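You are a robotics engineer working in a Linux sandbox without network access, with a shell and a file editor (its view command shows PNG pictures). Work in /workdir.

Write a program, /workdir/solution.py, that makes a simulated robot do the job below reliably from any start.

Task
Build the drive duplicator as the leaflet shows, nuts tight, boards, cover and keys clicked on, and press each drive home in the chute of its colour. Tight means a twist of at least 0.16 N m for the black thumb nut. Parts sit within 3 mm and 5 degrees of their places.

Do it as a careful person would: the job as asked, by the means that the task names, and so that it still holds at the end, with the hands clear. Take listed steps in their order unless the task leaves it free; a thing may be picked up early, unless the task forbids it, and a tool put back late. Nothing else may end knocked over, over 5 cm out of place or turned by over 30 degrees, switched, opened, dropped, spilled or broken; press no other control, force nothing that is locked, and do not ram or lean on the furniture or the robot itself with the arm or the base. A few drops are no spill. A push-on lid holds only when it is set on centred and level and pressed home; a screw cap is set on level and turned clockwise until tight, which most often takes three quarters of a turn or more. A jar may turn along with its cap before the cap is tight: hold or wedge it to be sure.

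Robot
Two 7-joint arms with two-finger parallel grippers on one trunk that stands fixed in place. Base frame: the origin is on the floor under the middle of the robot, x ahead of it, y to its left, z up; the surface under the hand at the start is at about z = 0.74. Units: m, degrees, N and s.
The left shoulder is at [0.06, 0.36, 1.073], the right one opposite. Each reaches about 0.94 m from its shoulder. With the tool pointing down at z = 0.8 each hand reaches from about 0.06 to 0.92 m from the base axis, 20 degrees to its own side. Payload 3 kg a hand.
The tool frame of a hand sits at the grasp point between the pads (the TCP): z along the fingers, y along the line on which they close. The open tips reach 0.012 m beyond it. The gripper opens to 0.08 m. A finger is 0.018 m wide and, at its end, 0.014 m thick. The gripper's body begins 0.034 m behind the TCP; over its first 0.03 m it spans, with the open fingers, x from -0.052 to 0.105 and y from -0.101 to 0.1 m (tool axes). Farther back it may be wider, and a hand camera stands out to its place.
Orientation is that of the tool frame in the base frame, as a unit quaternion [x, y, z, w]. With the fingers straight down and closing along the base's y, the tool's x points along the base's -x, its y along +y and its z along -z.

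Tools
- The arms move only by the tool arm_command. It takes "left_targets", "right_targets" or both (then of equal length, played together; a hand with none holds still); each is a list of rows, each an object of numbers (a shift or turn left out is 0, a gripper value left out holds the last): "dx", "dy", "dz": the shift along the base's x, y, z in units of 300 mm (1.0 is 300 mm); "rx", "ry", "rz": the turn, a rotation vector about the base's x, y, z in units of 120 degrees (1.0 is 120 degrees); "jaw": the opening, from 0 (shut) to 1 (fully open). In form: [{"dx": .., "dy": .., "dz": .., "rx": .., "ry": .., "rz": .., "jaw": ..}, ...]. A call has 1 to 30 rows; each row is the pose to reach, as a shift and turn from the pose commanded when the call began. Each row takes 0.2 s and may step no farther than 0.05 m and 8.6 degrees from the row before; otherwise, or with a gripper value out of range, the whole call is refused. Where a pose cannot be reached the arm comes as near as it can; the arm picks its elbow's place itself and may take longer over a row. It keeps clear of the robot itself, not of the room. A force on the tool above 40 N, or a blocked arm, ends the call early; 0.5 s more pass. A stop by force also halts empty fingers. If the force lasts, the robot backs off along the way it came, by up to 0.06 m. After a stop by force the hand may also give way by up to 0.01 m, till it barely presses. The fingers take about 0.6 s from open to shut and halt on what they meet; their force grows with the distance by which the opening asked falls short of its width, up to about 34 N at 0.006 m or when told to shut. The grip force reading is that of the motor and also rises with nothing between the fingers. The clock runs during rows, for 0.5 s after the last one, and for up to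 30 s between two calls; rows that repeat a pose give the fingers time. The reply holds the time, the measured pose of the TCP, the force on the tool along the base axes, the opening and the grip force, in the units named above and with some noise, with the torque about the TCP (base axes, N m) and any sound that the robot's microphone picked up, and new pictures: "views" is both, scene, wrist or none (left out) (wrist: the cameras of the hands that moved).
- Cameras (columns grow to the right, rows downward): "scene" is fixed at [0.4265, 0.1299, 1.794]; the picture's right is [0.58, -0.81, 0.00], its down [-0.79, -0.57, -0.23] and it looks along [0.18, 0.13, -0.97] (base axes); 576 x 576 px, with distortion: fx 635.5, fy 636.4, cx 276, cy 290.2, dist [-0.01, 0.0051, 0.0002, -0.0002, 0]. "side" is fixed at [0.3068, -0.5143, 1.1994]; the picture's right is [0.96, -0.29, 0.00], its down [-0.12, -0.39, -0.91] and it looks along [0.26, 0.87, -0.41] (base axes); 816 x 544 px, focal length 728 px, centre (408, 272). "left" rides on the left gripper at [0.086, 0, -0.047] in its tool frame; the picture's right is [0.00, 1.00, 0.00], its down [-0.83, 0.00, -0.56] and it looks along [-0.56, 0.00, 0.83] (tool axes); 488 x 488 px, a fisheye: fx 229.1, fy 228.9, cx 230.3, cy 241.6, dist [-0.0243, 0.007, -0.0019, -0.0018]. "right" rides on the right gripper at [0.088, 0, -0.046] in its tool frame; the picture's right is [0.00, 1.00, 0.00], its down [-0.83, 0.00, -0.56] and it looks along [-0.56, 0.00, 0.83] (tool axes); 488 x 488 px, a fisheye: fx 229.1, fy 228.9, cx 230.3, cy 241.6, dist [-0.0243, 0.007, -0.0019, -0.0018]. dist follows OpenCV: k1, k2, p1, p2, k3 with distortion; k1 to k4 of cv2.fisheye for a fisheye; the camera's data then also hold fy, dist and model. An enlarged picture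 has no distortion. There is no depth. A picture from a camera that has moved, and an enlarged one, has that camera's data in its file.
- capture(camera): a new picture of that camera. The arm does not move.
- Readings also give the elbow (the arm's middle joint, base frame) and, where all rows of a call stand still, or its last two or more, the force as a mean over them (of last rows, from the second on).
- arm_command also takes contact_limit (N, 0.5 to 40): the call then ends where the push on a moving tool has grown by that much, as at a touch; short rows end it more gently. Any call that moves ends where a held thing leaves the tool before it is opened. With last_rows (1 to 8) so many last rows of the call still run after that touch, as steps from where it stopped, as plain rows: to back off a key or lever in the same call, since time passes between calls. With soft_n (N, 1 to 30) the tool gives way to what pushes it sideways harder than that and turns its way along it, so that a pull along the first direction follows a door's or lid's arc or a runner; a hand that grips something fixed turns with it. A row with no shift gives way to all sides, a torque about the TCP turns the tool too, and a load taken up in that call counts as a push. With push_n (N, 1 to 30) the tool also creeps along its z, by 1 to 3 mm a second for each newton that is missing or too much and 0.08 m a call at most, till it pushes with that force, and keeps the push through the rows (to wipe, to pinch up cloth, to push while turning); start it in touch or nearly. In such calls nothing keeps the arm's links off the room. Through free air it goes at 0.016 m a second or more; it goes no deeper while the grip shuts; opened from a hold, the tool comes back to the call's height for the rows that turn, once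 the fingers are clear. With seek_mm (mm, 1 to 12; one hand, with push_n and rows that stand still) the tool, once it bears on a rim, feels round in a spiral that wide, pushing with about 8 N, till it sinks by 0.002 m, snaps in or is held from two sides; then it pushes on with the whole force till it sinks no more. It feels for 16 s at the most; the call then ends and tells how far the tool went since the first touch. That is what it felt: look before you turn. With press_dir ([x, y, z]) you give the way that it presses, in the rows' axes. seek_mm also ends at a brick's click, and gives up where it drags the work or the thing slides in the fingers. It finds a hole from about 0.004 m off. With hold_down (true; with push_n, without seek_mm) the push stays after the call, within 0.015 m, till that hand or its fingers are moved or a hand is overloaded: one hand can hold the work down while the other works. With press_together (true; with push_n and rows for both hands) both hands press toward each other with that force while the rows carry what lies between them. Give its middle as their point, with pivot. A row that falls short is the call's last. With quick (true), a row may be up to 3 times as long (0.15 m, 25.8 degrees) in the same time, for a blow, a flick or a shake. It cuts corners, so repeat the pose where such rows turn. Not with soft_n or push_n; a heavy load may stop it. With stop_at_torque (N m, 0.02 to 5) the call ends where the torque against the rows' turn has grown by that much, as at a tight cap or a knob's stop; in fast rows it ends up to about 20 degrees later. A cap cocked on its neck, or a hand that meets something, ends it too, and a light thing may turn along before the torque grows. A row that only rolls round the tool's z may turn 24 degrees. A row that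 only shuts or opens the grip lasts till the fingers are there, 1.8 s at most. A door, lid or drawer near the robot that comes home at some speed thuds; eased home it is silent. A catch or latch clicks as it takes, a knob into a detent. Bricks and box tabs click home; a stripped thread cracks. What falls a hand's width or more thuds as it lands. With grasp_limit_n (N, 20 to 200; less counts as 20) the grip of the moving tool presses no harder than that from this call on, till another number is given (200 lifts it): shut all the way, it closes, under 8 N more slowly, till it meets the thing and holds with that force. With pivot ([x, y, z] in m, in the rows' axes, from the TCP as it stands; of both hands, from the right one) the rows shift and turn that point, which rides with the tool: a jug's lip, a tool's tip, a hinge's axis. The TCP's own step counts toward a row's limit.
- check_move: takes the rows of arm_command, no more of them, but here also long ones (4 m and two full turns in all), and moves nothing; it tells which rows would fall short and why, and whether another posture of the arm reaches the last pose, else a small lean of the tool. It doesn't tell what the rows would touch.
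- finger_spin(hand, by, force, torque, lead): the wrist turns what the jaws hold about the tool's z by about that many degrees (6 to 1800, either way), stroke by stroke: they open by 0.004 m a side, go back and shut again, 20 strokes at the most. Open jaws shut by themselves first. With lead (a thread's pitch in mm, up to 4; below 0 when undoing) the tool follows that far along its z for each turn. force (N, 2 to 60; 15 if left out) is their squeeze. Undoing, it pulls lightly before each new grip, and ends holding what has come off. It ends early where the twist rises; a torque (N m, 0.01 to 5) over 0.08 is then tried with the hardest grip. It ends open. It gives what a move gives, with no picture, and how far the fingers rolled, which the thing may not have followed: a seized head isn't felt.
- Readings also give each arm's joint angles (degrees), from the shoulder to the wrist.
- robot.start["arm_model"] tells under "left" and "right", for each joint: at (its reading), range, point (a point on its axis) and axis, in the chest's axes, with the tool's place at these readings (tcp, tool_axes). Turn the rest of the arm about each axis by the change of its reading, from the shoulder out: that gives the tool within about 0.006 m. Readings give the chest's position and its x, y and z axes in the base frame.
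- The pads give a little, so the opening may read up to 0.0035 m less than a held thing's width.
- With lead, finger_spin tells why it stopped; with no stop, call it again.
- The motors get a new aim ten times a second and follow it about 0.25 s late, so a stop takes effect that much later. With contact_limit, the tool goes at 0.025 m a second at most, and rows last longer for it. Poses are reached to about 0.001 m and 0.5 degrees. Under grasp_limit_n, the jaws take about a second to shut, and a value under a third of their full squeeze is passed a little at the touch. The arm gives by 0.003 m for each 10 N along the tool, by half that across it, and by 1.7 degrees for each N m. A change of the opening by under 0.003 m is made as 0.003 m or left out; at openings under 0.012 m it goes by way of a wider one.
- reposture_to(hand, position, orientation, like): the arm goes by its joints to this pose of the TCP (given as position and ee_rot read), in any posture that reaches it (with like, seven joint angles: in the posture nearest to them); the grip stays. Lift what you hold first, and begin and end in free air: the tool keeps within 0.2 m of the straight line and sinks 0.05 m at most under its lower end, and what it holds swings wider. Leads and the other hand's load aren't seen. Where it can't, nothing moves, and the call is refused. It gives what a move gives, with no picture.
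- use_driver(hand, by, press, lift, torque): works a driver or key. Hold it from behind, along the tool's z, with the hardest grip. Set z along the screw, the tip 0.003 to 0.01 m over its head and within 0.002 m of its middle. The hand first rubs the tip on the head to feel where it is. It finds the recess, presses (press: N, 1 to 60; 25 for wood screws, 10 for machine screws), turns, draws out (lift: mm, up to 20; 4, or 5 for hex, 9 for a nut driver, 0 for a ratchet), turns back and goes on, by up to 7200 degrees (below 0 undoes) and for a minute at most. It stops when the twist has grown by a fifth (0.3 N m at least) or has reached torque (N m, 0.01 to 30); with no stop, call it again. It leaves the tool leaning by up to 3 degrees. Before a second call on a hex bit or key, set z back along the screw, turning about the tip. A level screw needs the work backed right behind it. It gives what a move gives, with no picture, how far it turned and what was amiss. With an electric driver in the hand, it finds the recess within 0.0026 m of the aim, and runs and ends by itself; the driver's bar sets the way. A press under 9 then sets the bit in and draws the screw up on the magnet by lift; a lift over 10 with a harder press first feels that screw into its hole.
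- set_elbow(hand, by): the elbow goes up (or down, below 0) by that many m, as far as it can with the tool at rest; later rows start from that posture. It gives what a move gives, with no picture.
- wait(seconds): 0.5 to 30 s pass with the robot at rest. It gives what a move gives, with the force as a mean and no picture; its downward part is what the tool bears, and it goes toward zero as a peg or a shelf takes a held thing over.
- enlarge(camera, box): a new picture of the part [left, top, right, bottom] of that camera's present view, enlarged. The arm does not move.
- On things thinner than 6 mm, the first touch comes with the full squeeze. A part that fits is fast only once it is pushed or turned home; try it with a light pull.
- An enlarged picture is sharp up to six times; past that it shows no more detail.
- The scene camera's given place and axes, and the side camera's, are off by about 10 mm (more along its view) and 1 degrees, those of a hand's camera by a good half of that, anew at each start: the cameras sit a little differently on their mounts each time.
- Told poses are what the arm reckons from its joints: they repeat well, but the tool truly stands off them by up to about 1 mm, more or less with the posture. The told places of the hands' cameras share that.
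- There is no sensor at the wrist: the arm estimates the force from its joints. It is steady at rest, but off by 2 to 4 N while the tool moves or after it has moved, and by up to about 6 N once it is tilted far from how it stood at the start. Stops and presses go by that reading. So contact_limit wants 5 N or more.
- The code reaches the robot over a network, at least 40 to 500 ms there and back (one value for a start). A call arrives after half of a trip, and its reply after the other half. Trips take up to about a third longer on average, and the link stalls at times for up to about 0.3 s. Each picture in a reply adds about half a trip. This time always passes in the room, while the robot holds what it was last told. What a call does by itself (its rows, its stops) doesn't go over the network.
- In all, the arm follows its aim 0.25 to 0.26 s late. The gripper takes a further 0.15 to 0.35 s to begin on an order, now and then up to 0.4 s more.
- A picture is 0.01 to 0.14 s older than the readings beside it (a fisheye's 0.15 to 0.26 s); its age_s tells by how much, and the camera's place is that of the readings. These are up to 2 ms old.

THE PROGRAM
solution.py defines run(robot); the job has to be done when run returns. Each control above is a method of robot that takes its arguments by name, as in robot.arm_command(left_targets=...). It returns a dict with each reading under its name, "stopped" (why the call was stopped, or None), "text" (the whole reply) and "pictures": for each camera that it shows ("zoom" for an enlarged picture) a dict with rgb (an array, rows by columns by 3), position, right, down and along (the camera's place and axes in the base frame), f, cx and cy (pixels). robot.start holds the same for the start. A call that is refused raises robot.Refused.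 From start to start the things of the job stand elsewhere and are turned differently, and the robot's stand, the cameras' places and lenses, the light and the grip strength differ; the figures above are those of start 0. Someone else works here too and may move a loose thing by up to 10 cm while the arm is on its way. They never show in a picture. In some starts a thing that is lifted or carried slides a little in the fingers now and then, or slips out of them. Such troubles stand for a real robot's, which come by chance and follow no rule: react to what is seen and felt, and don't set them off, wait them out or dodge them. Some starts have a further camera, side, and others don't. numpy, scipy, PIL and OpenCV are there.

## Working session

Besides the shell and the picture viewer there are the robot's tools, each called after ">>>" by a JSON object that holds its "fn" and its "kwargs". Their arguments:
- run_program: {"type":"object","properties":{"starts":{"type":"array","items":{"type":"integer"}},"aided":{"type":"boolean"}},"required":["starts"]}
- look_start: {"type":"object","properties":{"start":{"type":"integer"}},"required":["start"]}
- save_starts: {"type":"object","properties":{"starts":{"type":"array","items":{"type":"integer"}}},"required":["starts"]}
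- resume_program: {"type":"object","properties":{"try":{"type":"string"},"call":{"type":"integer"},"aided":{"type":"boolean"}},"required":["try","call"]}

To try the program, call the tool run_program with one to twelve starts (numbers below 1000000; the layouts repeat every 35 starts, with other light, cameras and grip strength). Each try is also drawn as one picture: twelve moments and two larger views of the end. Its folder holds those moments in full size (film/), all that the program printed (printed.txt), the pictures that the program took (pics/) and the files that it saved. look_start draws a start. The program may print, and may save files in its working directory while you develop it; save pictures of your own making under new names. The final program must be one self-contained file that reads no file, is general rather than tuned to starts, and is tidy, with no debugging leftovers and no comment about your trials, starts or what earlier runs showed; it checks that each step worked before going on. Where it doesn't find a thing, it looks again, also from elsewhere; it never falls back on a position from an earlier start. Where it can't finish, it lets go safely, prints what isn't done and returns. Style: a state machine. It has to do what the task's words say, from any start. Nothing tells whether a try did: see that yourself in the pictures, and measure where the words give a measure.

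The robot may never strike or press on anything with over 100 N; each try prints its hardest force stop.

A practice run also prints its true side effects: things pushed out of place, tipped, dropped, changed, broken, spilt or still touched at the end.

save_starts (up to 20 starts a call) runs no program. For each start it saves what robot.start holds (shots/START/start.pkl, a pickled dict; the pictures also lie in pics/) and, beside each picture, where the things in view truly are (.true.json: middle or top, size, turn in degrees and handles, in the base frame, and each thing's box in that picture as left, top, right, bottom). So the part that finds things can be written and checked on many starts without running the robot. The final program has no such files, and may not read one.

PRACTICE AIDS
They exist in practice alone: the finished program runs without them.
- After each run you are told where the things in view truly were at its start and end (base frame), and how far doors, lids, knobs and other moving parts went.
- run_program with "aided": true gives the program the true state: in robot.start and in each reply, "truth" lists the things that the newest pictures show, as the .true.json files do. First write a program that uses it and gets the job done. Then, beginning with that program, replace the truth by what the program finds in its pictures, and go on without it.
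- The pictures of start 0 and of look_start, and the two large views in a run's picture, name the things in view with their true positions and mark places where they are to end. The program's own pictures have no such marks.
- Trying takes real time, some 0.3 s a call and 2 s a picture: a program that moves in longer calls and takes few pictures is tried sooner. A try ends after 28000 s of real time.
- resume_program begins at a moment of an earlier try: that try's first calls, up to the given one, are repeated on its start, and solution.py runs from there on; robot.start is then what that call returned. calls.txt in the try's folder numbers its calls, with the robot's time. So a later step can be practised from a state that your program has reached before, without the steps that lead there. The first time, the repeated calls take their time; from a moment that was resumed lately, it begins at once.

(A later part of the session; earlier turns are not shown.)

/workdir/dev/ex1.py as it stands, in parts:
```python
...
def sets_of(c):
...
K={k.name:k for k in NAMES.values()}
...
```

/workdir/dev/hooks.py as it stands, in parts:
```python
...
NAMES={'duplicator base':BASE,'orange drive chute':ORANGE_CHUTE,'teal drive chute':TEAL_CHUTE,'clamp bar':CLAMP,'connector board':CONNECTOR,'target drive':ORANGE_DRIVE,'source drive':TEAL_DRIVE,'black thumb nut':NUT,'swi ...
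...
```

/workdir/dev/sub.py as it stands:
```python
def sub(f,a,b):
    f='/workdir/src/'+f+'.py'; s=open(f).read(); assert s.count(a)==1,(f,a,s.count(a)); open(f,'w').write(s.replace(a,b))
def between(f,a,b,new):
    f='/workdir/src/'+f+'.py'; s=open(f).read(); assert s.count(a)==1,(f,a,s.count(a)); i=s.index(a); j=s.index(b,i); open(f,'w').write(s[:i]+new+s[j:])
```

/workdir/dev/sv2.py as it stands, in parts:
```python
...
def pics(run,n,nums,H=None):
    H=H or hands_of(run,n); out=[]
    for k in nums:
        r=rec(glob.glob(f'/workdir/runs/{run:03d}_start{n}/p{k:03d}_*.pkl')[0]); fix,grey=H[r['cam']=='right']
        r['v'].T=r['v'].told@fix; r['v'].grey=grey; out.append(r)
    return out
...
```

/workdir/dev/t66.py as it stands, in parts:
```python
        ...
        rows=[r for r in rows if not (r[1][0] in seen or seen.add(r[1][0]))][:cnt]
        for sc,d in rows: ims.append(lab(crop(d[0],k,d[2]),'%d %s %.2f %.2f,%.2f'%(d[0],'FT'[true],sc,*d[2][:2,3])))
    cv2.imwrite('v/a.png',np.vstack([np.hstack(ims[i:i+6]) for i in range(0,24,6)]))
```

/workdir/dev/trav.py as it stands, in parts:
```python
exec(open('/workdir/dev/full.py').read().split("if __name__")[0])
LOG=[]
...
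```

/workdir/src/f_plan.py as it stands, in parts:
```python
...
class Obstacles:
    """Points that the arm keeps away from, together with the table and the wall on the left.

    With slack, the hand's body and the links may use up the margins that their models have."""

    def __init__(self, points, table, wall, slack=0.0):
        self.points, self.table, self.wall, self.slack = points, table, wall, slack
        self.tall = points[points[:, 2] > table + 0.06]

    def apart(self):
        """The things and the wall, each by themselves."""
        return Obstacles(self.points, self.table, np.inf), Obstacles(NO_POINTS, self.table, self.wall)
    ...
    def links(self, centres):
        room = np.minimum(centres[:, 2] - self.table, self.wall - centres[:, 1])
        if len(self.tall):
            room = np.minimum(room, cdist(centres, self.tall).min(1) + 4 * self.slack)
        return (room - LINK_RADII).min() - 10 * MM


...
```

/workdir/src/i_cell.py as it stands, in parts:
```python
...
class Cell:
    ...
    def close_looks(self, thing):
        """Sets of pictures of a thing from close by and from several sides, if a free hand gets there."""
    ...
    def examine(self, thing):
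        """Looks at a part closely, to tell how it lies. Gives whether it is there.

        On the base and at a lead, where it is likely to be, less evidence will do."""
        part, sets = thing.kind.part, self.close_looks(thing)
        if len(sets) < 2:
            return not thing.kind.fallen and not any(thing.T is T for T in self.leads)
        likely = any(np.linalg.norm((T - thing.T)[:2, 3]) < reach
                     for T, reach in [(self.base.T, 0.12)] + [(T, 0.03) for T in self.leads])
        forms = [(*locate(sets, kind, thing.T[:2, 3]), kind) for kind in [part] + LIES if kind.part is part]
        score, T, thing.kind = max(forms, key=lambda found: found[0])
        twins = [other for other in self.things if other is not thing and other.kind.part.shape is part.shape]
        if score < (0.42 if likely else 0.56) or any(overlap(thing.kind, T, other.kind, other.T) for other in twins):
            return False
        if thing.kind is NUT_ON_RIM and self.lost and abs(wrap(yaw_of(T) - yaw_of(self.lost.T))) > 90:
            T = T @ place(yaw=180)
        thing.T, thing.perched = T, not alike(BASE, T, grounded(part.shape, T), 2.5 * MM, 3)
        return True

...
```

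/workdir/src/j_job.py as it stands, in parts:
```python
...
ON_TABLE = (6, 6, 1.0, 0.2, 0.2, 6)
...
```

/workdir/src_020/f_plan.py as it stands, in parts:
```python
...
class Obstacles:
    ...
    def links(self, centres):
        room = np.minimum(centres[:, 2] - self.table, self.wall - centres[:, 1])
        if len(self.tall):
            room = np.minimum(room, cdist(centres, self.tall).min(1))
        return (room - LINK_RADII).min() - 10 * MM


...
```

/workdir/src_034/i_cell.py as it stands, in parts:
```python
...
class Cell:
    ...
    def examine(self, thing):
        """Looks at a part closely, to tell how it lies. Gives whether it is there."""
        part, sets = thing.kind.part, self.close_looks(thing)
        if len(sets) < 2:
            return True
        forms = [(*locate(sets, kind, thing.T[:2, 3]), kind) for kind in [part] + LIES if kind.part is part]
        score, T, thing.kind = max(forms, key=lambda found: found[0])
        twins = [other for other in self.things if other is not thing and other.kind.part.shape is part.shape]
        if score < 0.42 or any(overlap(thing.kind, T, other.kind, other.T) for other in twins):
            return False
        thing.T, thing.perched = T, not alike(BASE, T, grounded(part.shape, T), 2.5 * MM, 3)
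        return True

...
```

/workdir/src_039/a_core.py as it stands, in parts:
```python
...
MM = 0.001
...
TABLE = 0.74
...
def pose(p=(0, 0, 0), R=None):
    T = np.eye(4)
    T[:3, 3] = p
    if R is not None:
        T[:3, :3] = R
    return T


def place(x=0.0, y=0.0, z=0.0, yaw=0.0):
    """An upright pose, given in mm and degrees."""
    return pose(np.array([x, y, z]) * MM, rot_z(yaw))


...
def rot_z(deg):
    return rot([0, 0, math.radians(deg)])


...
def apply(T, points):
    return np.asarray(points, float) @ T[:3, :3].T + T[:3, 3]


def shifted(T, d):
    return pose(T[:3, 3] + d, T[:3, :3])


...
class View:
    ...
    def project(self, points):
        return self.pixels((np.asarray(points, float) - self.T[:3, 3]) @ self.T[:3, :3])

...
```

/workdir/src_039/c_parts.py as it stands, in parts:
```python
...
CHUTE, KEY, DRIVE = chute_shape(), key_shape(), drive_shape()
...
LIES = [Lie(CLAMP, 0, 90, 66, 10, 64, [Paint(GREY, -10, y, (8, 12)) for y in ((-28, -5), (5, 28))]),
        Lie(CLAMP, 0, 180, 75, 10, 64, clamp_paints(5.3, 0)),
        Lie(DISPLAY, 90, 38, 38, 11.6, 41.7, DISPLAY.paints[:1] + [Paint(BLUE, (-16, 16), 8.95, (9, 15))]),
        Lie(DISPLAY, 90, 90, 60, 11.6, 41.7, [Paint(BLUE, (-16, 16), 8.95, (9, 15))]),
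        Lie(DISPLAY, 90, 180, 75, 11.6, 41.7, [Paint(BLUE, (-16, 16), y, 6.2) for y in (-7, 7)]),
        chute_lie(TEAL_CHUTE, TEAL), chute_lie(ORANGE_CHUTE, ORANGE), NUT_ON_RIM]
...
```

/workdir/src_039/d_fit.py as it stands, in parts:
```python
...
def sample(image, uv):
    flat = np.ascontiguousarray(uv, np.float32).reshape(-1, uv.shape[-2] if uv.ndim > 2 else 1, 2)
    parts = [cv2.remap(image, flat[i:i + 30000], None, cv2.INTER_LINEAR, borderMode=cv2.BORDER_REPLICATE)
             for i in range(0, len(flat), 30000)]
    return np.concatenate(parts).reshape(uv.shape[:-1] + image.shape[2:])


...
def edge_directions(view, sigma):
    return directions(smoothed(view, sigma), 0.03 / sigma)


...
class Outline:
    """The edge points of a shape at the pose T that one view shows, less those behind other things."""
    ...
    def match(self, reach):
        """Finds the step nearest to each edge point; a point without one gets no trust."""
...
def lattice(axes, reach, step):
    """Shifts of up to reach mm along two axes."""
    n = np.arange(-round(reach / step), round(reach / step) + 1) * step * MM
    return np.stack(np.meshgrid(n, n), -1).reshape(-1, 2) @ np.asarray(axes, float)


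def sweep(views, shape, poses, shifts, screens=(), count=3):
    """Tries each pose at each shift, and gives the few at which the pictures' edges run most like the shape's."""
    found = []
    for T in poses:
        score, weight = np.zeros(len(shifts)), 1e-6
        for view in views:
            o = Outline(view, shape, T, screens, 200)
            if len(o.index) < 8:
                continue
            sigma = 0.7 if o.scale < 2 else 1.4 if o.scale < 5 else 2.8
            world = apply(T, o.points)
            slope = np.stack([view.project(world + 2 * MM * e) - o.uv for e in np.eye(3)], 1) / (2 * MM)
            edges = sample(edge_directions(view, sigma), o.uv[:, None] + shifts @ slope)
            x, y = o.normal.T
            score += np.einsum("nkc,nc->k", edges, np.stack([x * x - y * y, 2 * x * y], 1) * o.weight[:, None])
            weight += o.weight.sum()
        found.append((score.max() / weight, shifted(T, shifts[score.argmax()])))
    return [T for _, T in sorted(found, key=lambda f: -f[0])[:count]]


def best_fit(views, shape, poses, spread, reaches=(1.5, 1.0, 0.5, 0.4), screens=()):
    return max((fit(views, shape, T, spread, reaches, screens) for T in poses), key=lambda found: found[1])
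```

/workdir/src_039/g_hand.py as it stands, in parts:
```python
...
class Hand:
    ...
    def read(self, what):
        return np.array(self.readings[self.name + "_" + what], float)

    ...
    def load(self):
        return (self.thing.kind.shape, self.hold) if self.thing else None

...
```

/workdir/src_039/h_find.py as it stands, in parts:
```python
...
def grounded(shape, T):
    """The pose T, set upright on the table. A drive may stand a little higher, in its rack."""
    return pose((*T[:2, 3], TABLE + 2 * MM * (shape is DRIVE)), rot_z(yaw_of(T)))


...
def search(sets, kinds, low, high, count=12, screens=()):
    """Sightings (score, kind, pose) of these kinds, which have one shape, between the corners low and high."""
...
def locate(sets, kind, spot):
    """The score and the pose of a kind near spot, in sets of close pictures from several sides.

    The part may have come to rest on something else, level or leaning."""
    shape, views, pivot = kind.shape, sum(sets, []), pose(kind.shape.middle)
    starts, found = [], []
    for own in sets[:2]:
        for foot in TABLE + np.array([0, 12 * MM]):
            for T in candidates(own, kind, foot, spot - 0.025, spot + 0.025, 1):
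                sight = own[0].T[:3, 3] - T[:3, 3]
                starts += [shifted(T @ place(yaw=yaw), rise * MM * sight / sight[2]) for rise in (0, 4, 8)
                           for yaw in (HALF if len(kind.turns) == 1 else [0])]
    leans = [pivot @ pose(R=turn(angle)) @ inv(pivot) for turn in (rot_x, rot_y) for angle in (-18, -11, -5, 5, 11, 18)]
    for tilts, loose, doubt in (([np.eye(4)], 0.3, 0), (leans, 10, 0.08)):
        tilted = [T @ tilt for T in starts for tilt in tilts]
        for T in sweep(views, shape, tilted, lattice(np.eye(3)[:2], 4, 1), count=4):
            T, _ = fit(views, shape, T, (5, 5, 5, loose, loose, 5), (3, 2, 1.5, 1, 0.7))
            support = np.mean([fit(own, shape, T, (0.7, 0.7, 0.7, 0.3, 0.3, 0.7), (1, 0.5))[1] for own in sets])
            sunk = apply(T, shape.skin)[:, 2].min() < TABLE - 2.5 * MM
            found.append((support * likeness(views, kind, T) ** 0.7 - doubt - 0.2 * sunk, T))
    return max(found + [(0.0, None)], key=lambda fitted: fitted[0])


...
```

```bash
cd /workdir; cat > /tmp/e.py <<'E'
exec(open('/workdir/dev/sub.py').read())
sub('f_plan','cdist(centres, self.tall).min(1) + 4 * self.slack)','cdist(centres, self.tall).min(1))')
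sub('f_plan',"With slack, the hand's body and the links may use up the margins that their models have.","With slack, the hand's body may use up the margin that its model has.")
E
python3 /tmp/e.py; (OMP_NUM_THREADS=1 python3 dev/trav.py $(seq 1 16) $(seq 18 34) > /tmp/trav.txt 2>&1 &) ; cat > /tmp/a.py <<'E'
exec(open("/workdir/dev/ex1.py").read().split("if __name__")[0])
C=pickle.load(open('dev/ex0.pkl','rb'))+pickle.load(open('dev/ex1.pkl','rb'))
def agree(views,shape,T,sig=None):
    s=w=0
    for v in views:
        o=Outline(v,shape,T,(),200)
        if len(o.index)<8: continue
        sigma=sig or (0.7 if o.scale < 2 else 1.4 if o.scale < 5 else 2.8)
        e=sample(edge_directions(v,sigma),o.uv[:,None])[:,0]; x,y=o.normal.T
        s+=np.sum((e[:,0]*(x*x-y*y)+e[:,1]*2*x*y)*o.weight); w+=o.weight.sum()
    return s/max(w,1e-6)
rows=[]
for c in C:
    sets=sets_of(c); p=K[c['name'].split('/')[0]]; kinds=[k for k in [p]+LIES if k.part is p]
    i=int(np.argmax([s for s,_ in c['forms']])); s,T=c['forms'][i]
    if T is None or s<0.36: continue
    k=kinds[i]; A=[agree(v,k.shape,T) for v in sets]
    rows.append((np.mean(A),s,bool(c['true']),c['ok'],c['run'],c['n'],c['pic'],k.name,i,np.round(A,2),round((T[2,3]-TABLE)*1e3),c['true']))
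for r in sorted(rows,key=lambda r:r[0]): print('%.2f %.2f'%r[:2],'TRUE ' if r[2] else '-    ','acc' if r[3] else '   ',*r[4:])
E
OMP_NUM_THREADS=1 python3 /tmp/a.py
```

```text
0.06 0.48 -     acc 39 87 368 thumb nut 1 [ 0.08  0.12 -0.02] 8 []
0.08 0.37 -         35 52 297 thumb nut 0 [ 0.08  0.23 -0.06] 8 []
0.16 0.45 -         39 87 475 thumb nut 1 [0.05 0.37 0.05] 14 []
0.16 0.48 -     acc 39 87 429 thumb nut 1 [0.14 0.3  0.04] 9 []
0.18 0.37 -         38 6 349 thumb nut 1 [0.27 0.04 0.24] 12 []
0.19 0.40 -         39 87 365 thumb nut 1 [-0.03  0.57  0.02] 9 []
0.20 0.48 -         39 87 507 thumb nut 1 [0.04 0.39 0.17] 8 []
0.20 0.42 -         35 52 211 thumb nut 1 [0.29 0.04 0.28] 15 []
0.21 0.38 -         35 58 384 clamp bar 1 [0.26 0.16 0.19] 20 []
0.22 0.41 -         35 58 394 clamp bar 1 [ 0.37  0.3  -0.01] 4 []
0.23 0.49 -     acc 39 87 398 thumb nut 1 [0.42 0.15 0.12] 20 []
0.24 0.45 -         37 4 389 white key 1 [0.07 0.14 0.51] 2 []
0.24 0.37 -         39 87 246 thumb nut 1 [0.08 0.49 0.15] 8 []
0.24 0.41 -         39 87 504 thumb nut 1 [0.6  0.11 0.01] 21 []
0.25 0.37 -         35 58 519 clamp bar 1 [0.26 0.2  0.3 ] 6 []
0.25 0.50 -     acc 39 87 425 thumb nut 1 [0.44 0.19 0.13] 16 []
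0.25 0.43 -         39 87 501 thumb nut 1 [0.04 0.66 0.06] 8 []
0.26 0.50 -     acc 39 87 472 thumb nut 1 [0.43 0.19 0.14] 16 []
0.26 0.49 -     acc 35 58 552 clamp bar 1 [0.22 0.3  0.24] 5 []
0.26 0.50 -         38 13 208 thumb nut 1 [0.61 0.13 0.03] 0 []
0.26 0.36 -         35 58 387 clamp bar 1 [0.2  0.37 0.22] 7 []
0.26 0.45 -         35 58 526 clamp bar 1 [0.21 0.3  0.27] 13 []
0.26 0.45 -     acc 39 87 282 thumb nut 1 [0.04 0.66 0.08] 8 []
0.27 0.37 -         37 23 265 white key 1 [0.41 0.3  0.09] 10 []
0.27 0.37 -         35 58 549 clamp bar 1 [0.36 0.28 0.17] -2 []
0.27 0.50 -     acc 35 58 448 clamp bar 0 [0.46 0.1  0.25] 20 []
0.27 0.47 -     acc 35 58 390 clamp bar 1 [ 0.62  0.22 -0.02] -1 []
0.28 0.48 -     acc 35 58 496 clamp bar 1 [0.49 0.07 0.28] 0 []
0.28 0.46 -     acc 35 58 420 clamp bar 0 [0.42 0.22 0.2 ] 17 []
0.28 0.48 -     acc 35 58 281 clamp bar 1 [0.32 0.37 0.15] 13 []
0.29 0.57 -     acc 39 87 249 thumb nut 1 [0.09 0.62 0.16] 19 []
0.29 0.57 TRUE  acc 37 23 45 clamp bar 1 [0.39 0.1  0.39] 11 [(90, -137.0, 17)]
0.31 0.39 -         35 52 300 thumb nut 1 [0.35 0.05 0.52] 7 []
0.31 0.49 -         38 6 346 thumb nut 1 [0.41 0.31 0.2 ] 0 []
0.33 0.45 TRUE      35 52 208 thumb nut 0 [0.68 0.21 0.1 ] 21 [(0, -154.0, 32)]
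0.33 0.42 -         39 87 279 thumb nut 1 [0.66 0.17 0.16] 1 []
0.34 0.53 -     acc 35 58 424 clamp bar 1 [0.21 0.53 0.27] 8 []
0.34 0.43 -     acc 35 58 472 clamp bar 0 [0.41 0.2  0.4 ] 7 []
0.35 0.51 -     acc 35 58 522 clamp bar 1 [0.49 0.29 0.27] 0 []
0.50 0.65 TRUE  acc 39 87 576 thumb nut 0 [0.58 0.55 0.37] 1 [(0, -128.0, 6)]
0.54 0.84 TRUE  acc 37 6 242 white key 1 [0.48 0.48 0.68] 0 [(90, -2.0, 7)]
0.56 0.80 TRUE  acc 37 4 21 clamp bar 1 [0.58 0.66 0.44] 0 [(90, -116.0, 10)]
0.60 0.90 TRUE  acc 39 93 280 white key 0 [0.51 0.53 0.74] 0 [(0, 133.0, 6)]
0.60 0.83 TRUE  acc 38 23 394 thumb nut 1 [0.53 0.68 0.58] 1 [(90, 109.0, 12)]
0.60 0.92 TRUE  acc 37 13 332 white key 0 [0.42 0.61 0.76] 1 [(0, 109.0, 6)]
0.61 0.92 TRUE  acc 37 6 337 white key 0 [0.55 0.53 0.74] 1 [(0, 22.0, 6)]
0.61 0.85 -     acc 38 23 225 thumb nut 1 [0.56 0.65 0.62] 0 []
0.62 0.83 TRUE  acc 38 23 368 thumb nut 1 [0.54 0.69 0.62] 1 [(90, 109.0, 12)]
0.62 0.83 -     acc 37 4 523 white key 1 [0.53 0.68 0.65] 0 []
0.62 0.72 TRUE  acc 37 13 293 white key 1 [0.6  0.54 0.72] 1 [(90, -83.0, 7)]
0.63 0.69 TRUE  acc 37 4 77 clamp bar 0 [0.63 0.77 0.47] 1 [(0, 90.0, 7)]
0.63 0.82 TRUE  acc 37 13 107 clamp bar 1 [0.64 0.78 0.47] 1 [(90, 89.0, 10)]
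0.64 0.91 TRUE  acc 39 93 304 white key 0 [0.58 0.58 0.74] 0 [(0, 133.0, 6)]
0.64 0.75 TRUE  acc 37 6 102 clamp bar 0 [0.63 0.87 0.41] 0 [(0, -90.0, 7)]
0.64 0.90 TRUE  acc 39 93 388 white key 0 [0.61 0.55 0.75] 0 [(0, 133.0, 6)]
0.64 0.91 -     acc 37 4 558 white key 0 [0.6  0.61 0.72] 1 []
0.64 0.89 TRUE  acc 37 6 77 clamp bar 1 [0.62 0.82 0.5 ] 1 [(90, 45.0, 10)]
0.66 0.81 TRUE  acc 37 23 172 clamp bar 0 [0.79 0.77 0.41] 0 [(0, -149.0, 7)]
0.66 0.59 TRUE  acc 37 23 21 clamp bar 0 [0.52 0.76 0.71] 2 [(13, -43.0, 10)]
0.68 0.68 TRUE  acc 37 4 45 clamp bar 0 [0.7  0.73 0.62] 9 [(4, 60.0, 16)]
0.70 0.77 TRUE  acc 37 6 21 clamp bar 1 [0.6  0.76 0.72] 11 [(97, 3.0, 21)]
0.71 0.79 -     acc 37 23 203 thumb nut 0 [0.77 0.66 0.69] 1 []
0.71 0.66 TRUE  acc 38 13 63 thumb nut 1 [0.71 0.77 0.66] 1 [(90, 3.0, 12)]
0.73 0.58 TRUE      35 58 218 clamp bar 0 [0.73 0.83 0.62] 10 [(0, -86.0, 18)]
0.73 0.74 TRUE  acc 38 13 211 thumb nut 1 [0.72 0.72 0.74] 0 [(90, 180.0, 12)]
0.73 0.85 TRUE  acc 37 13 192 clamp bar 0 [0.72 0.88 0.6 ] 1 [(0, -90.0, 7)]
0.73 0.80 TRUE  acc 37 13 62 clamp bar 2 [0.76 0.66 0.77] 1 [(180, 125.0, 7)]
0.74 0.85 TRUE  acc 38 23 41 thumb nut 1 [0.85 0.66 0.7 ] 1 [(90, 137.0, 12)]
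0.74 0.67 TRUE  acc 38 13 296 thumb nut 1 [0.73 0.78 0.71] 0 [(90, 0.0, 12)]
0.74 0.84 TRUE  acc 38 23 310 thumb nut 1 [0.79 0.69 0.73] 1 [(90, -136.0, 12)]
0.75 0.78 -     acc 37 4 392 white key 1 [0.92 0.73 0.59] 0 []
0.75 0.69 TRUE  acc 37 13 21 clamp bar 2 [0.85 0.63 0.77] 9 [(166, 147.0, 15)]
0.75 0.74 TRUE  acc 38 13 38 thumb nut 1 [0.72 0.79 0.74] 1 [(90, 179.0, 12)]
0.75 0.73 TRUE  acc 37 6 45 clamp bar 0 [0.85 0.73 0.67] 5 [(23, 141.0, 12)]
0.76 0.82 TRUE  acc 37 23 135 clamp bar 0 [0.73 0.85 0.72] 8 [(0, -112.0, 15)]
0.77 0.74 -     acc 37 4 108 thumb nut 0 [0.8  0.8  0.69] 1 []
0.77 0.81 -     acc 38 22 210 thumb nut 1 [0.76 0.81 0.74] 1 []
0.77 0.83 TRUE  acc 38 22 351 thumb nut 0 [0.86 0.8  0.65] 1 [(0, 80.0, 6)]
0.77 0.83 -     acc 38 6 145 thumb nut 0 [0.84 0.8  0.69] 1 []
0.78 0.83 TRUE  acc 38 6 352 thumb nut 0 [0.84 0.81 0.68] 1 [(0, -163.0, 6)]
0.78 0.82 -     acc 38 6 205 thumb nut 1 [0.9  0.66 0.77] 0 []
0.78 0.82 -     acc 38 6 175 thumb nut 0 [0.83 0.69 0.82] 0 []
0.78 0.82 TRUE  acc 38 22 320 thumb nut 0 [0.85 0.79 0.7 ] 1 [(0, 167.0, 6)]
0.78 0.89 -     acc 38 23 193 thumb nut 0 [0.83 0.8  0.71] 1 []
0.78 0.82 TRUE  acc 38 6 315 thumb nut 0 [0.84 0.82 0.69] 1 [(0, 74.0, 6)]
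0.78 0.82 TRUE  acc 38 23 540 thumb nut 0 [0.86 0.73 0.77] 1 [(0, 78.0, 6)]
0.79 0.81 TRUE  acc 38 22 40 thumb nut 1 [0.79 0.81 0.75] 0 [(90, -1.0, 12)]
0.79 0.82 -     acc 38 22 180 thumb nut 0 [0.86 0.81 0.69] 1 []
0.79 0.84 -     acc 38 23 482 thumb nut 0 [0.86 0.72 0.77] 1 []
0.79 0.87 -     acc 38 23 160 thumb nut 0 [0.83 0.83 0.71] 1 []
0.79 0.81 TRUE  acc 38 22 150 thumb nut 0 [0.86 0.83 0.68] 1 [(180, 166.0, 6)]
0.79 0.77 TRUE  acc 38 22 295 thumb nut 1 [0.75 0.82 0.8 ] 0 [(90, 0.0, 12)]
0.79 0.85 TRUE  acc 38 23 335 thumb nut 0 [0.83 0.84 0.71] 1 [(0, -133.0, 6)]
0.79 0.83 TRUE  acc 38 13 148 thumb nut 0 [0.87 0.83 0.68] 1 [(180, -165.0, 6)]
0.79 0.82 TRUE  acc 38 6 60 thumb nut 1 [0.86 0.76 0.77] 0 [(90, -135.0, 12)]
0.79 0.89 TRUE  acc 37 13 48 clamp bar 0 [0.82 0.76 0.81] 8 [(0, 115.0, 15)]
0.80 0.83 TRUE  acc 37 13 223 thumb nut 0 [0.87 0.85 0.67] 2 [(180, 165.0, 6)]
0.80 0.85 TRUE  acc 38 13 321 thumb nut 0 [0.86 0.84 0.7 ] 2 [(0, 165.0, 6)]
0.80 0.85 TRUE  acc 38 6 290 thumb nut 1 [0.87 0.75 0.78] -1 [(90, 45.0, 12)]
0.80 0.85 TRUE  acc 38 13 178 thumb nut 0 [0.83 0.84 0.73] 2 [(180, 24.0, 6)]
0.80 0.82 TRUE  acc 34 35 20 teal chute 1 [0.8  0.84 0.77] 0 [(90, -90.0, 17)]
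0.81 0.83 TRUE  acc 38 13 352 thumb nut 0 [0.89 0.84 0.68] 1 [(0, 94.0, 6)]
0.81 0.78 TRUE  acc 38 22 65 thumb nut 1 [0.77 0.84 0.82] 0 [(90, -179.0, 12)]
0.81 0.91 -     acc 37 4 438 white key 2 [0.79 0.83 0.83] 1 []
0.82 0.84 TRUE  acc 38 23 66 thumb nut 1 [0.86 0.79 0.81] 0 [(90, 0.0, 12)]
0.82 0.73 -     acc 38 23 157 cover 0 [0.89 0.8  0.77] 0 []
0.82 0.82 TRUE  acc 38 6 35 thumb nut 1 [0.76 0.9  0.79] 1 [(90, -90.0, 12)]
0.82 0.82 TRUE  acc 38 23 515 thumb nut 1 [0.85 0.8  0.81] 0 [(90, 45.0, 12)]
0.82 0.73 TRUE  acc 37 23 132 cover 0 [0.89 0.8  0.78] 0 [(0, -92.0, 8)]
0.83 0.81 TRUE  acc 35 51 154 orange chute 0 [0.81 0.82 0.86] 2 [(0, -90.0, 26)]
0.84 0.83 TRUE  acc 34 35 46 teal chute 1 [0.84 0.86 0.81] 0 [(90, 0.0, 17)]
0.84 0.72 TRUE  acc 35 47 231 switch board 0 [0.9  0.77 0.85] 6 [(21, 11.0, 16)]
0.84 0.94 TRUE  acc 37 6 174 white key 2 [0.84 0.8  0.88] 1 [(180, -81.0, 6)]
0.86 0.81 TRUE  acc 35 52 442 cover 0 [0.91 0.9  0.76] 1 [(0, -135.0, 8)]
0.87 0.90 TRUE  acc 34 35 133 teal chute 0 [0.89 0.87 0.84] 0 [(0, 90.0, 26)]
0.88 0.82 TRUE  acc 39 87 145 connector board 0 [0.84 0.89 0.91] 1 [(0, -114.0, 7)]
0.88 0.99 -     acc 37 23 268 white key 0 [0.93 0.73 0.98] 9 []
0.88 0.82 TRUE  acc 37 6 132 connector board 0 [0.9  0.84 0.9 ] 0 [(0, -46.0, 7)]
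0.89 0.76 TRUE  acc 35 44 128 connector board 0 [0.88 0.86 0.92] 0 [(0, -95.0, 7)]
0.89 0.94 -     acc 37 23 241 red key 1 [0.86 0.93 0.88] 0 []
0.91 0.84 -     acc 37 4 159 red key 0 [0.81 0.95 0.97] 18 []
0.93 0.90 -     acc 37 23 302 red key 0 [0.92 0.93 0.93] 1 []
0.95 0.97 TRUE  acc 37 13 269 red key 0 [0.95 0.91 0.98] 9 [(0, 161.0, 14)]
0.95 0.97 TRUE  acc 37 6 198 red key 0 [0.98 0.91 0.97] 9 [(0, -48.0, 14)]
0.98 0.90 -     acc 35 44 327 yellow key 0 [0.97 0.98 0.98] 1 []
```

```bash
cd /workdir; cat > /tmp/e.py <<'E'
exec(open('/workdir/dev/sub.py').read())
between('d_fit','def sweep(views','def best_fit(','''def flow(views, shape, T, shifts, screens=()):
    """For each shift of the pose T, how much the pictures' edges run like the shape's, from -1 to 1."""
    score, weight = np.zeros(len(shifts)), 1e-6
    for view in views:
        o = Outline(view, shape, T, screens, 200)
        if len(o.index) < 8:
            continue
        sigma = 0.7 if o.scale < 2 else 1.4 if o.scale < 5 else 2.8
        world = apply(T, o.points)
        slope = np.stack([view.project(world + 2 * MM * e) - o.uv for e in np.eye(3)], 1) / (2 * MM)
        edges = sample(edge_directions(view, sigma), o.uv[:, None] + shifts @ slope)
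        x, y = o.normal.T
        score += np.einsum("nkc,nc->k", edges, np.stack([x * x - y * y, 2 * x * y], 1) * o.weight[:, None])
        weight += o.weight.sum()
    return score / weight


def sweep(views, shape, poses, shifts, screens=(), count=3):
    """Tries each pose at each shift, and gives the few at which the pictures' edges run most like the shape's."""
    scores = [flow(views, shape, T, shifts, screens) for T in poses]
    order = sorted(range(len(poses)), key=lambda i: -scores[i].max())
    return [shifted(poses[i], shifts[scores[i].argmax()]) for i in order[:count]]


''')
sub('h_find','''            sunk = apply(T''','''            support *= np.clip(flow(views, shape, T, np.zeros((1, 3)))[0] / 0.55, 0, 1)
            sunk = apply(T''')
sub('h_find','''    The part may have come to rest on something else, level or leaning."""''','''    The part may have come to rest on something else, level or leaning. The edges found have to run the right way,
    since grain and soft shadows yield edges anywhere."""''')
between('i_cell','''        """Looks at a part closely''','''        forms = [(*locate''','''        """Looks at a part closely, to tell how it lies. Gives whether it is there."""
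        part, sets = thing.kind.part, self.close_looks(thing)
        if len(sets) < 2:
            return not thing.kind.fallen and not any(thing.T is T for T in self.leads)
''')
sub('i_cell','if score < (0.42 if likely else 0.56) or any','if score < 0.42 or any')
E
python3 /tmp/e.py; cat > dev/si1.py <<'E'
exec(open("/workdir/dev/sv2.py").read())
import re
K={k.name:k for k in NAMES.values()}
def sights(pattern):
    out=[]
    for f in sorted(glob.glob(pattern)):
        run,n=map(int,re.search(r'(\d+)_start(\d+)',f).groups()); D=os.path.dirname(f)+'/'
        if not os.path.exists(D+'cell01.pkl'): continue
        for l in open(f):
            m=re.match(r'== (.*?) -> .* pic (\d+) ',l)
            if not m or '/' in m[1]: continue
            k=int(m[2]); nums=[]
            while os.path.exists(D+f'p{k:03d}_sight.pkl'): nums.append(k); k+=1
            if nums: out.append((run,n,m[1],nums))
    return out
def load(run,n,name,nums):
    R=pics(run,n,nums); V=[r['v'] for r in R]; kind=K[name]
    ts=[t for r in R for t in r['truth'] if NAMES.get(t['name']) is kind and t['tilt']<2 and t['foot_top_z'][0]<TABLE+0.006]
    if not ts: return None
    t=min(ts,key=lambda t:np.linalg.norm(V[0].tool[:2,3]-t['centre'][:2]))
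    if np.linalg.norm(V[0].tool[:2,3]-t['centre'][:2])>0.09: return None
    T=pose([*t['centre'][:2],t['foot_top_z'][0]],rot_z(t['yaw']))
    return V,kind,T
def m_new(views, shape, T, screens, reach):
    level=np.eye(3)[:2]
    poses = [T @ place(yaw=yaw) for yaw in np.arange(-(reach // 3), reach // 3 + 1) * 1.5]
    poses = sweep(views, shape, poses, lattice(level, reach, 0.8), screens, 2)
    if shape is DRIVE:
        return best_fit(views, shape, poses+[T], (6, 6, 1.5, 2, 2, 6),(3,2,1.5,1,.5,.4), screens=screens)
    return best_fit(views, shape, poses+sweep(views,shape,[T],lattice(level,3,0.5),screens), ON_TABLE, screens=screens)
if __name__=='__main__':
    rng=np.random.default_rng(0); res={}
    for c in sights('/workdir/runs/03[259]_*/log.txt'):
        if not ('key' in c[2] or 'drive' in c[2]): continue
        d=load(*c)
        if not d: continue
        V,kind,T=d; P=grounded(kind.shape,T@place(x=rng.normal()*1.5,y=rng.normal()*1.5,yaw=rng.normal())); row=[]
        for f in (measure,m_new):
            M,s=f(V,kind.shape,P,[],12); row+=[s,np.linalg.norm((M-T)[:2,3])*1e3]
        res.setdefault('drive' if 'drive' in c[2] else 'key',[]).append(row)
        if min(row[0],row[2])<0.75 or max(row[1],row[3])>3.5: print(c,np.round(row,2),flush=True)
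    for k,r in res.items(): print(k,len(r),np.mean(r,0))
E
time OMP_NUM_THREADS=1 python3 dev/si1.py; cat /tmp/trav.txt
```

```text
(32, 39, 'teal drive', [362, 363]) [0.72 8.52 0.76 8.34]
(32, 42, 'orange drive', [303, 304]) [0.61 5.12 0.69 5.13]
(35, 47, 'teal drive', [330, 331]) [0.7  5.14 0.71 7.2 ]
(35, 52, 'teal drive', [386, 387]) [0.72 2.01 0.85 0.68]
(39, 65, 'teal drive', [277, 278]) [0.7  1.99 0.87 1.68]
(39, 70, 'teal drive', [511]) [0.75 0.4  0.97 1.74]
(39, 75, 'teal drive', [356, 357]) [0.49 5.53 0.87 1.86]
(39, 75, 'teal drive', [438]) [0.96 0.67 0.95 4.19]
(39, 87, 'orange drive', [579, 580]) [0.7  1.75 0.76 2.96]
(39, 93, 'white key', [259]) [0.46 9.15 0.9  2.79]
(39, 93, 'white key', [283]) [0.42 7.59 0.42 7.59]
(39, 93, 'white key', [307]) [0.43 7.   0.91 1.23]
(39, 93, 'white key', [391]) [0.56 7.46 0.93 1.21]
key 42 [0.937 1.779 0.969 1.373]
drive 57 [0.867 1.911 0.898 1.783]
real	0m24.710s
user	0m23.614s
sys	0m0.380s
```

```bash
cd /workdir; cat > /tmp/a.py <<'E'
exec(open("/workdir/dev/si1.py").read().split("if __name__")[0])
def peaks(views,shape,T,shifts,screens,count):
    score=flow(views,shape,T,shifts,screens); out=[]
    for _ in range(count):
        i=score.argmax(); out.append(shifted(T,shifts[i])); score[np.linalg.norm(shifts-shifts[i],axis=1)<2.5*MM]=-1
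    return out
def m2(views, shape, T, screens, reach):
    level=lattice(np.eye(3)[:2],reach,0.8)
    poses = [T @ place(yaw=yaw) for yaw in np.arange(-(reach // 3), reach // 3 + 1) * 1.5]
    poses = sweep(views, shape, poses, level, screens, 2)+[T]
    return best_fit(views, shape, poses, (6, 6, 1.5, 2, 2, 6) if shape is DRIVE else ON_TABLE,(3,2,1.5,1,.5,.4), screens=screens)
def m3(views, shape, T, screens, reach):
    level=lattice(np.eye(3)[:2],reach,0.8)
    poses = [T @ place(yaw=yaw) for yaw in np.arange(-(reach // 3), reach // 3 + 1) * 1.5]
    poses = sweep(views, shape, poses, level, screens, 2)+peaks(views,shape,T,level,screens,4)[1:]+[T]
    return best_fit(views, shape, poses, (6, 6, 1.5, 2, 2, 6) if shape is DRIVE else ON_TABLE,(2,1.5,1,.5,.4), screens=screens)
rng=np.random.default_rng(0); res={}
for c in sights('/workdir/runs/03[259]_*/log.txt'):
  d=load(*c)
  if not d: continue
  for sd in (1.5,5):
    V,kind,T=d; P=grounded(kind.shape,T@place(x=np.clip(rng.normal()*sd,-9,9),y=np.clip(rng.normal()*sd,-9,9),yaw=rng.normal())); row=[]
    for f in (measure,m2,m3):
        M,s=f(V,kind.shape,P,[],12); row+=[s,np.linalg.norm((M-T)[:2,3])*1e3]
    res.setdefault((c[2].split()[-1],sd),[]).append(row)
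    if min(row[::2])<0.6 or max(row[1::2])>4.5: print(c,sd,np.round(row,2),flush=True)
for k,r in res.items(): print(k,len(r),np.mean(r,0),np.min(r,0)[::2])
E
time OMP_NUM_THREADS=1 python3 /tmp/a.py; cat /tmp/trav.txt
```

```text
(32, 39, 'teal drive', [362, 363]) 1.5 [0.72 8.35 0.76 8.34 0.91 1.16]
(32, 39, 'teal drive', [362, 363]) 5 [0.7  8.51 0.84 3.04 0.85 1.73]
(32, 42, 'orange drive', [303, 304]) 5 [0.58 5.01 0.61 5.15 0.67 3.28]
(35, 44, 'teal drive', [354, 355]) 5 [0.61 6.72 0.71 6.97 0.88 1.21]
(35, 62, 'teal drive', [184]) 5 [0.7  2.02 0.88 2.02 0.75 7.65]
(39, 75, 'teal drive', [312, 313]) 1.5 [0.79 1.93 0.67 7.27 0.79 2.08]
(39, 75, 'teal drive', [312, 313]) 5 [0.79 2.02 0.67 7.27 0.79 2.01]
(39, 75, 'teal drive', [334, 335]) 1.5 [0.58 5.4  0.8  1.2  0.78 3.37]
(39, 75, 'teal drive', [334, 335]) 5 [0.55 5.41 0.67 5.27 0.77 3.39]
(39, 75, 'teal drive', [356, 357]) 1.5 [0.5  5.41 0.67 1.52 0.6  3.12]
(39, 75, 'teal drive', [356, 357]) 5 [0.5  5.83 0.65 5.95 0.67 1.81]
(39, 87, 'teal drive', [221, 222]) 5 [0.49 2.02 0.83 2.33 0.82 1.73]
(39, 87, 'orange drive', [579, 580]) 1.5 [0.51 2.41 0.8  2.67 0.76 2.13]
(39, 87, 'orange drive', [579, 580]) 5 [0.56 4.83 0.64 3.42 0.76 2.13]
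(39, 87, 'teal drive', [677]) 5 [0.52 5.1  0.52 4.24 0.53 1.54]
(39, 93, 'white key', [259]) 1.5 [0.45 9.15 0.9  2.8  0.91 2.78]
(39, 93, 'white key', [283]) 5 [0.44 9.   0.44 9.01 0.86 3.01]
(39, 93, 'white key', [307]) 1.5 [0.43 7.02 0.87 2.33 0.91 2.17]
(39, 93, 'white key', [307]) 5 [ 0.56 12.83  0.76  2.26  0.91  2.33]
(39, 93, 'white key', [391]) 1.5 [0.58 7.47 0.96 2.06 0.95 1.22]
(39, 93, 'white key', [391]) 5 [0.57 7.62 0.93 1.2  0.95 2.08]
('board', 1.5) 73 [0.94  1.191 0.938 1.168 0.939 1.204] [0.735 0.735 0.735]
('board', 5) 73 [0.943 1.198 0.937 1.182 0.941 1.198] [0.794 0.742 0.739]
('chute', 1.5) 43 [0.931 1.033 0.955 1.062 0.953 1.056] [0.674 0.786 0.786]
('chute', 5) 43 [0.937 1.054 0.955 1.062 0.955 1.063] [0.688 0.786 0.788]
('bar', 1.5) 50 [0.966 1.12  0.965 1.121 0.965 1.121] [0.824 0.823 0.824]
('bar', 5) 50 [0.965 1.122 0.965 1.122 0.965 1.122] [0.824 0.823 0.824]
('nut', 1.5) 44 [0.855 1.208 0.856 1.213 0.857 1.194] [0.719 0.725 0.729]
('nut', 5) 44 [0.855 1.208 0.855 1.215 0.86  1.272] [0.714 0.711 0.716]
('display', 1.5) 19 [0.996 1.384 0.996 1.383 0.996 1.384] [0.958 0.958 0.958]
('display', 5) 19 [0.996 1.384 0.996 1.383 0.996 1.383] [0.958 0.958 0.958]
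('cover', 1.5) 25 [0.943 1.262 0.942 1.261 0.942 1.261] [0.846 0.846 0.846]
('cover', 5) 25 [0.943 1.268 0.942 1.261 0.943 1.258] [0.846 0.846 0.846]
('key', 1.5) 42 [0.949 1.706 0.979 1.293 0.981 1.251] [0.431 0.86  0.879]
('key', 5) 42 [0.951 1.806 0.965 1.414 0.979 1.267] [0.436 0.436 0.862]
('drive', 1.5) 57 [0.864 1.873 0.898 1.638 0.892 1.46 ] [0.503 0.669 0.596]
('drive', 5) 57 [0.841 2.09  0.878 1.91  0.879 1.577] [0.491 0.519 0.535]
2 ~cover:15 teal_drive:25 | swings 93 things 15 (with yellow key) wall 8 creeps [] cpu 12
3 ~clamp_bar:11 ~display:10 ~cover:15 | swings 108 things 14 (with teal chute) wall 9 creeps [] cpu 19
4 ~orange_drive:1 cover:9 ~teal_drive:15 | swings 126 things 13 (with white key) wall 16 creeps [] cpu 18
5 ~orange_drive:0 ~clamp_bar:10 ~thumb_nut:8 | swings 116 things 14 (with yellow key) wall 19 creeps [] cpu 17
7 ~switch_board:37 | swings 98 things 15 (with display) wall 6 creeps [] cpu 15
8 ~clamp_bar:11 teal_drive:24 | swings 84 things 15 (with red key) wall 8 creeps [] cpu 12
9 ~switch_board:11 | swings 104 things 13 (with display) wall 20 creeps [] cpu 13
real	6m2.573s
user	5m51.553s
sys	0m3.854s
```

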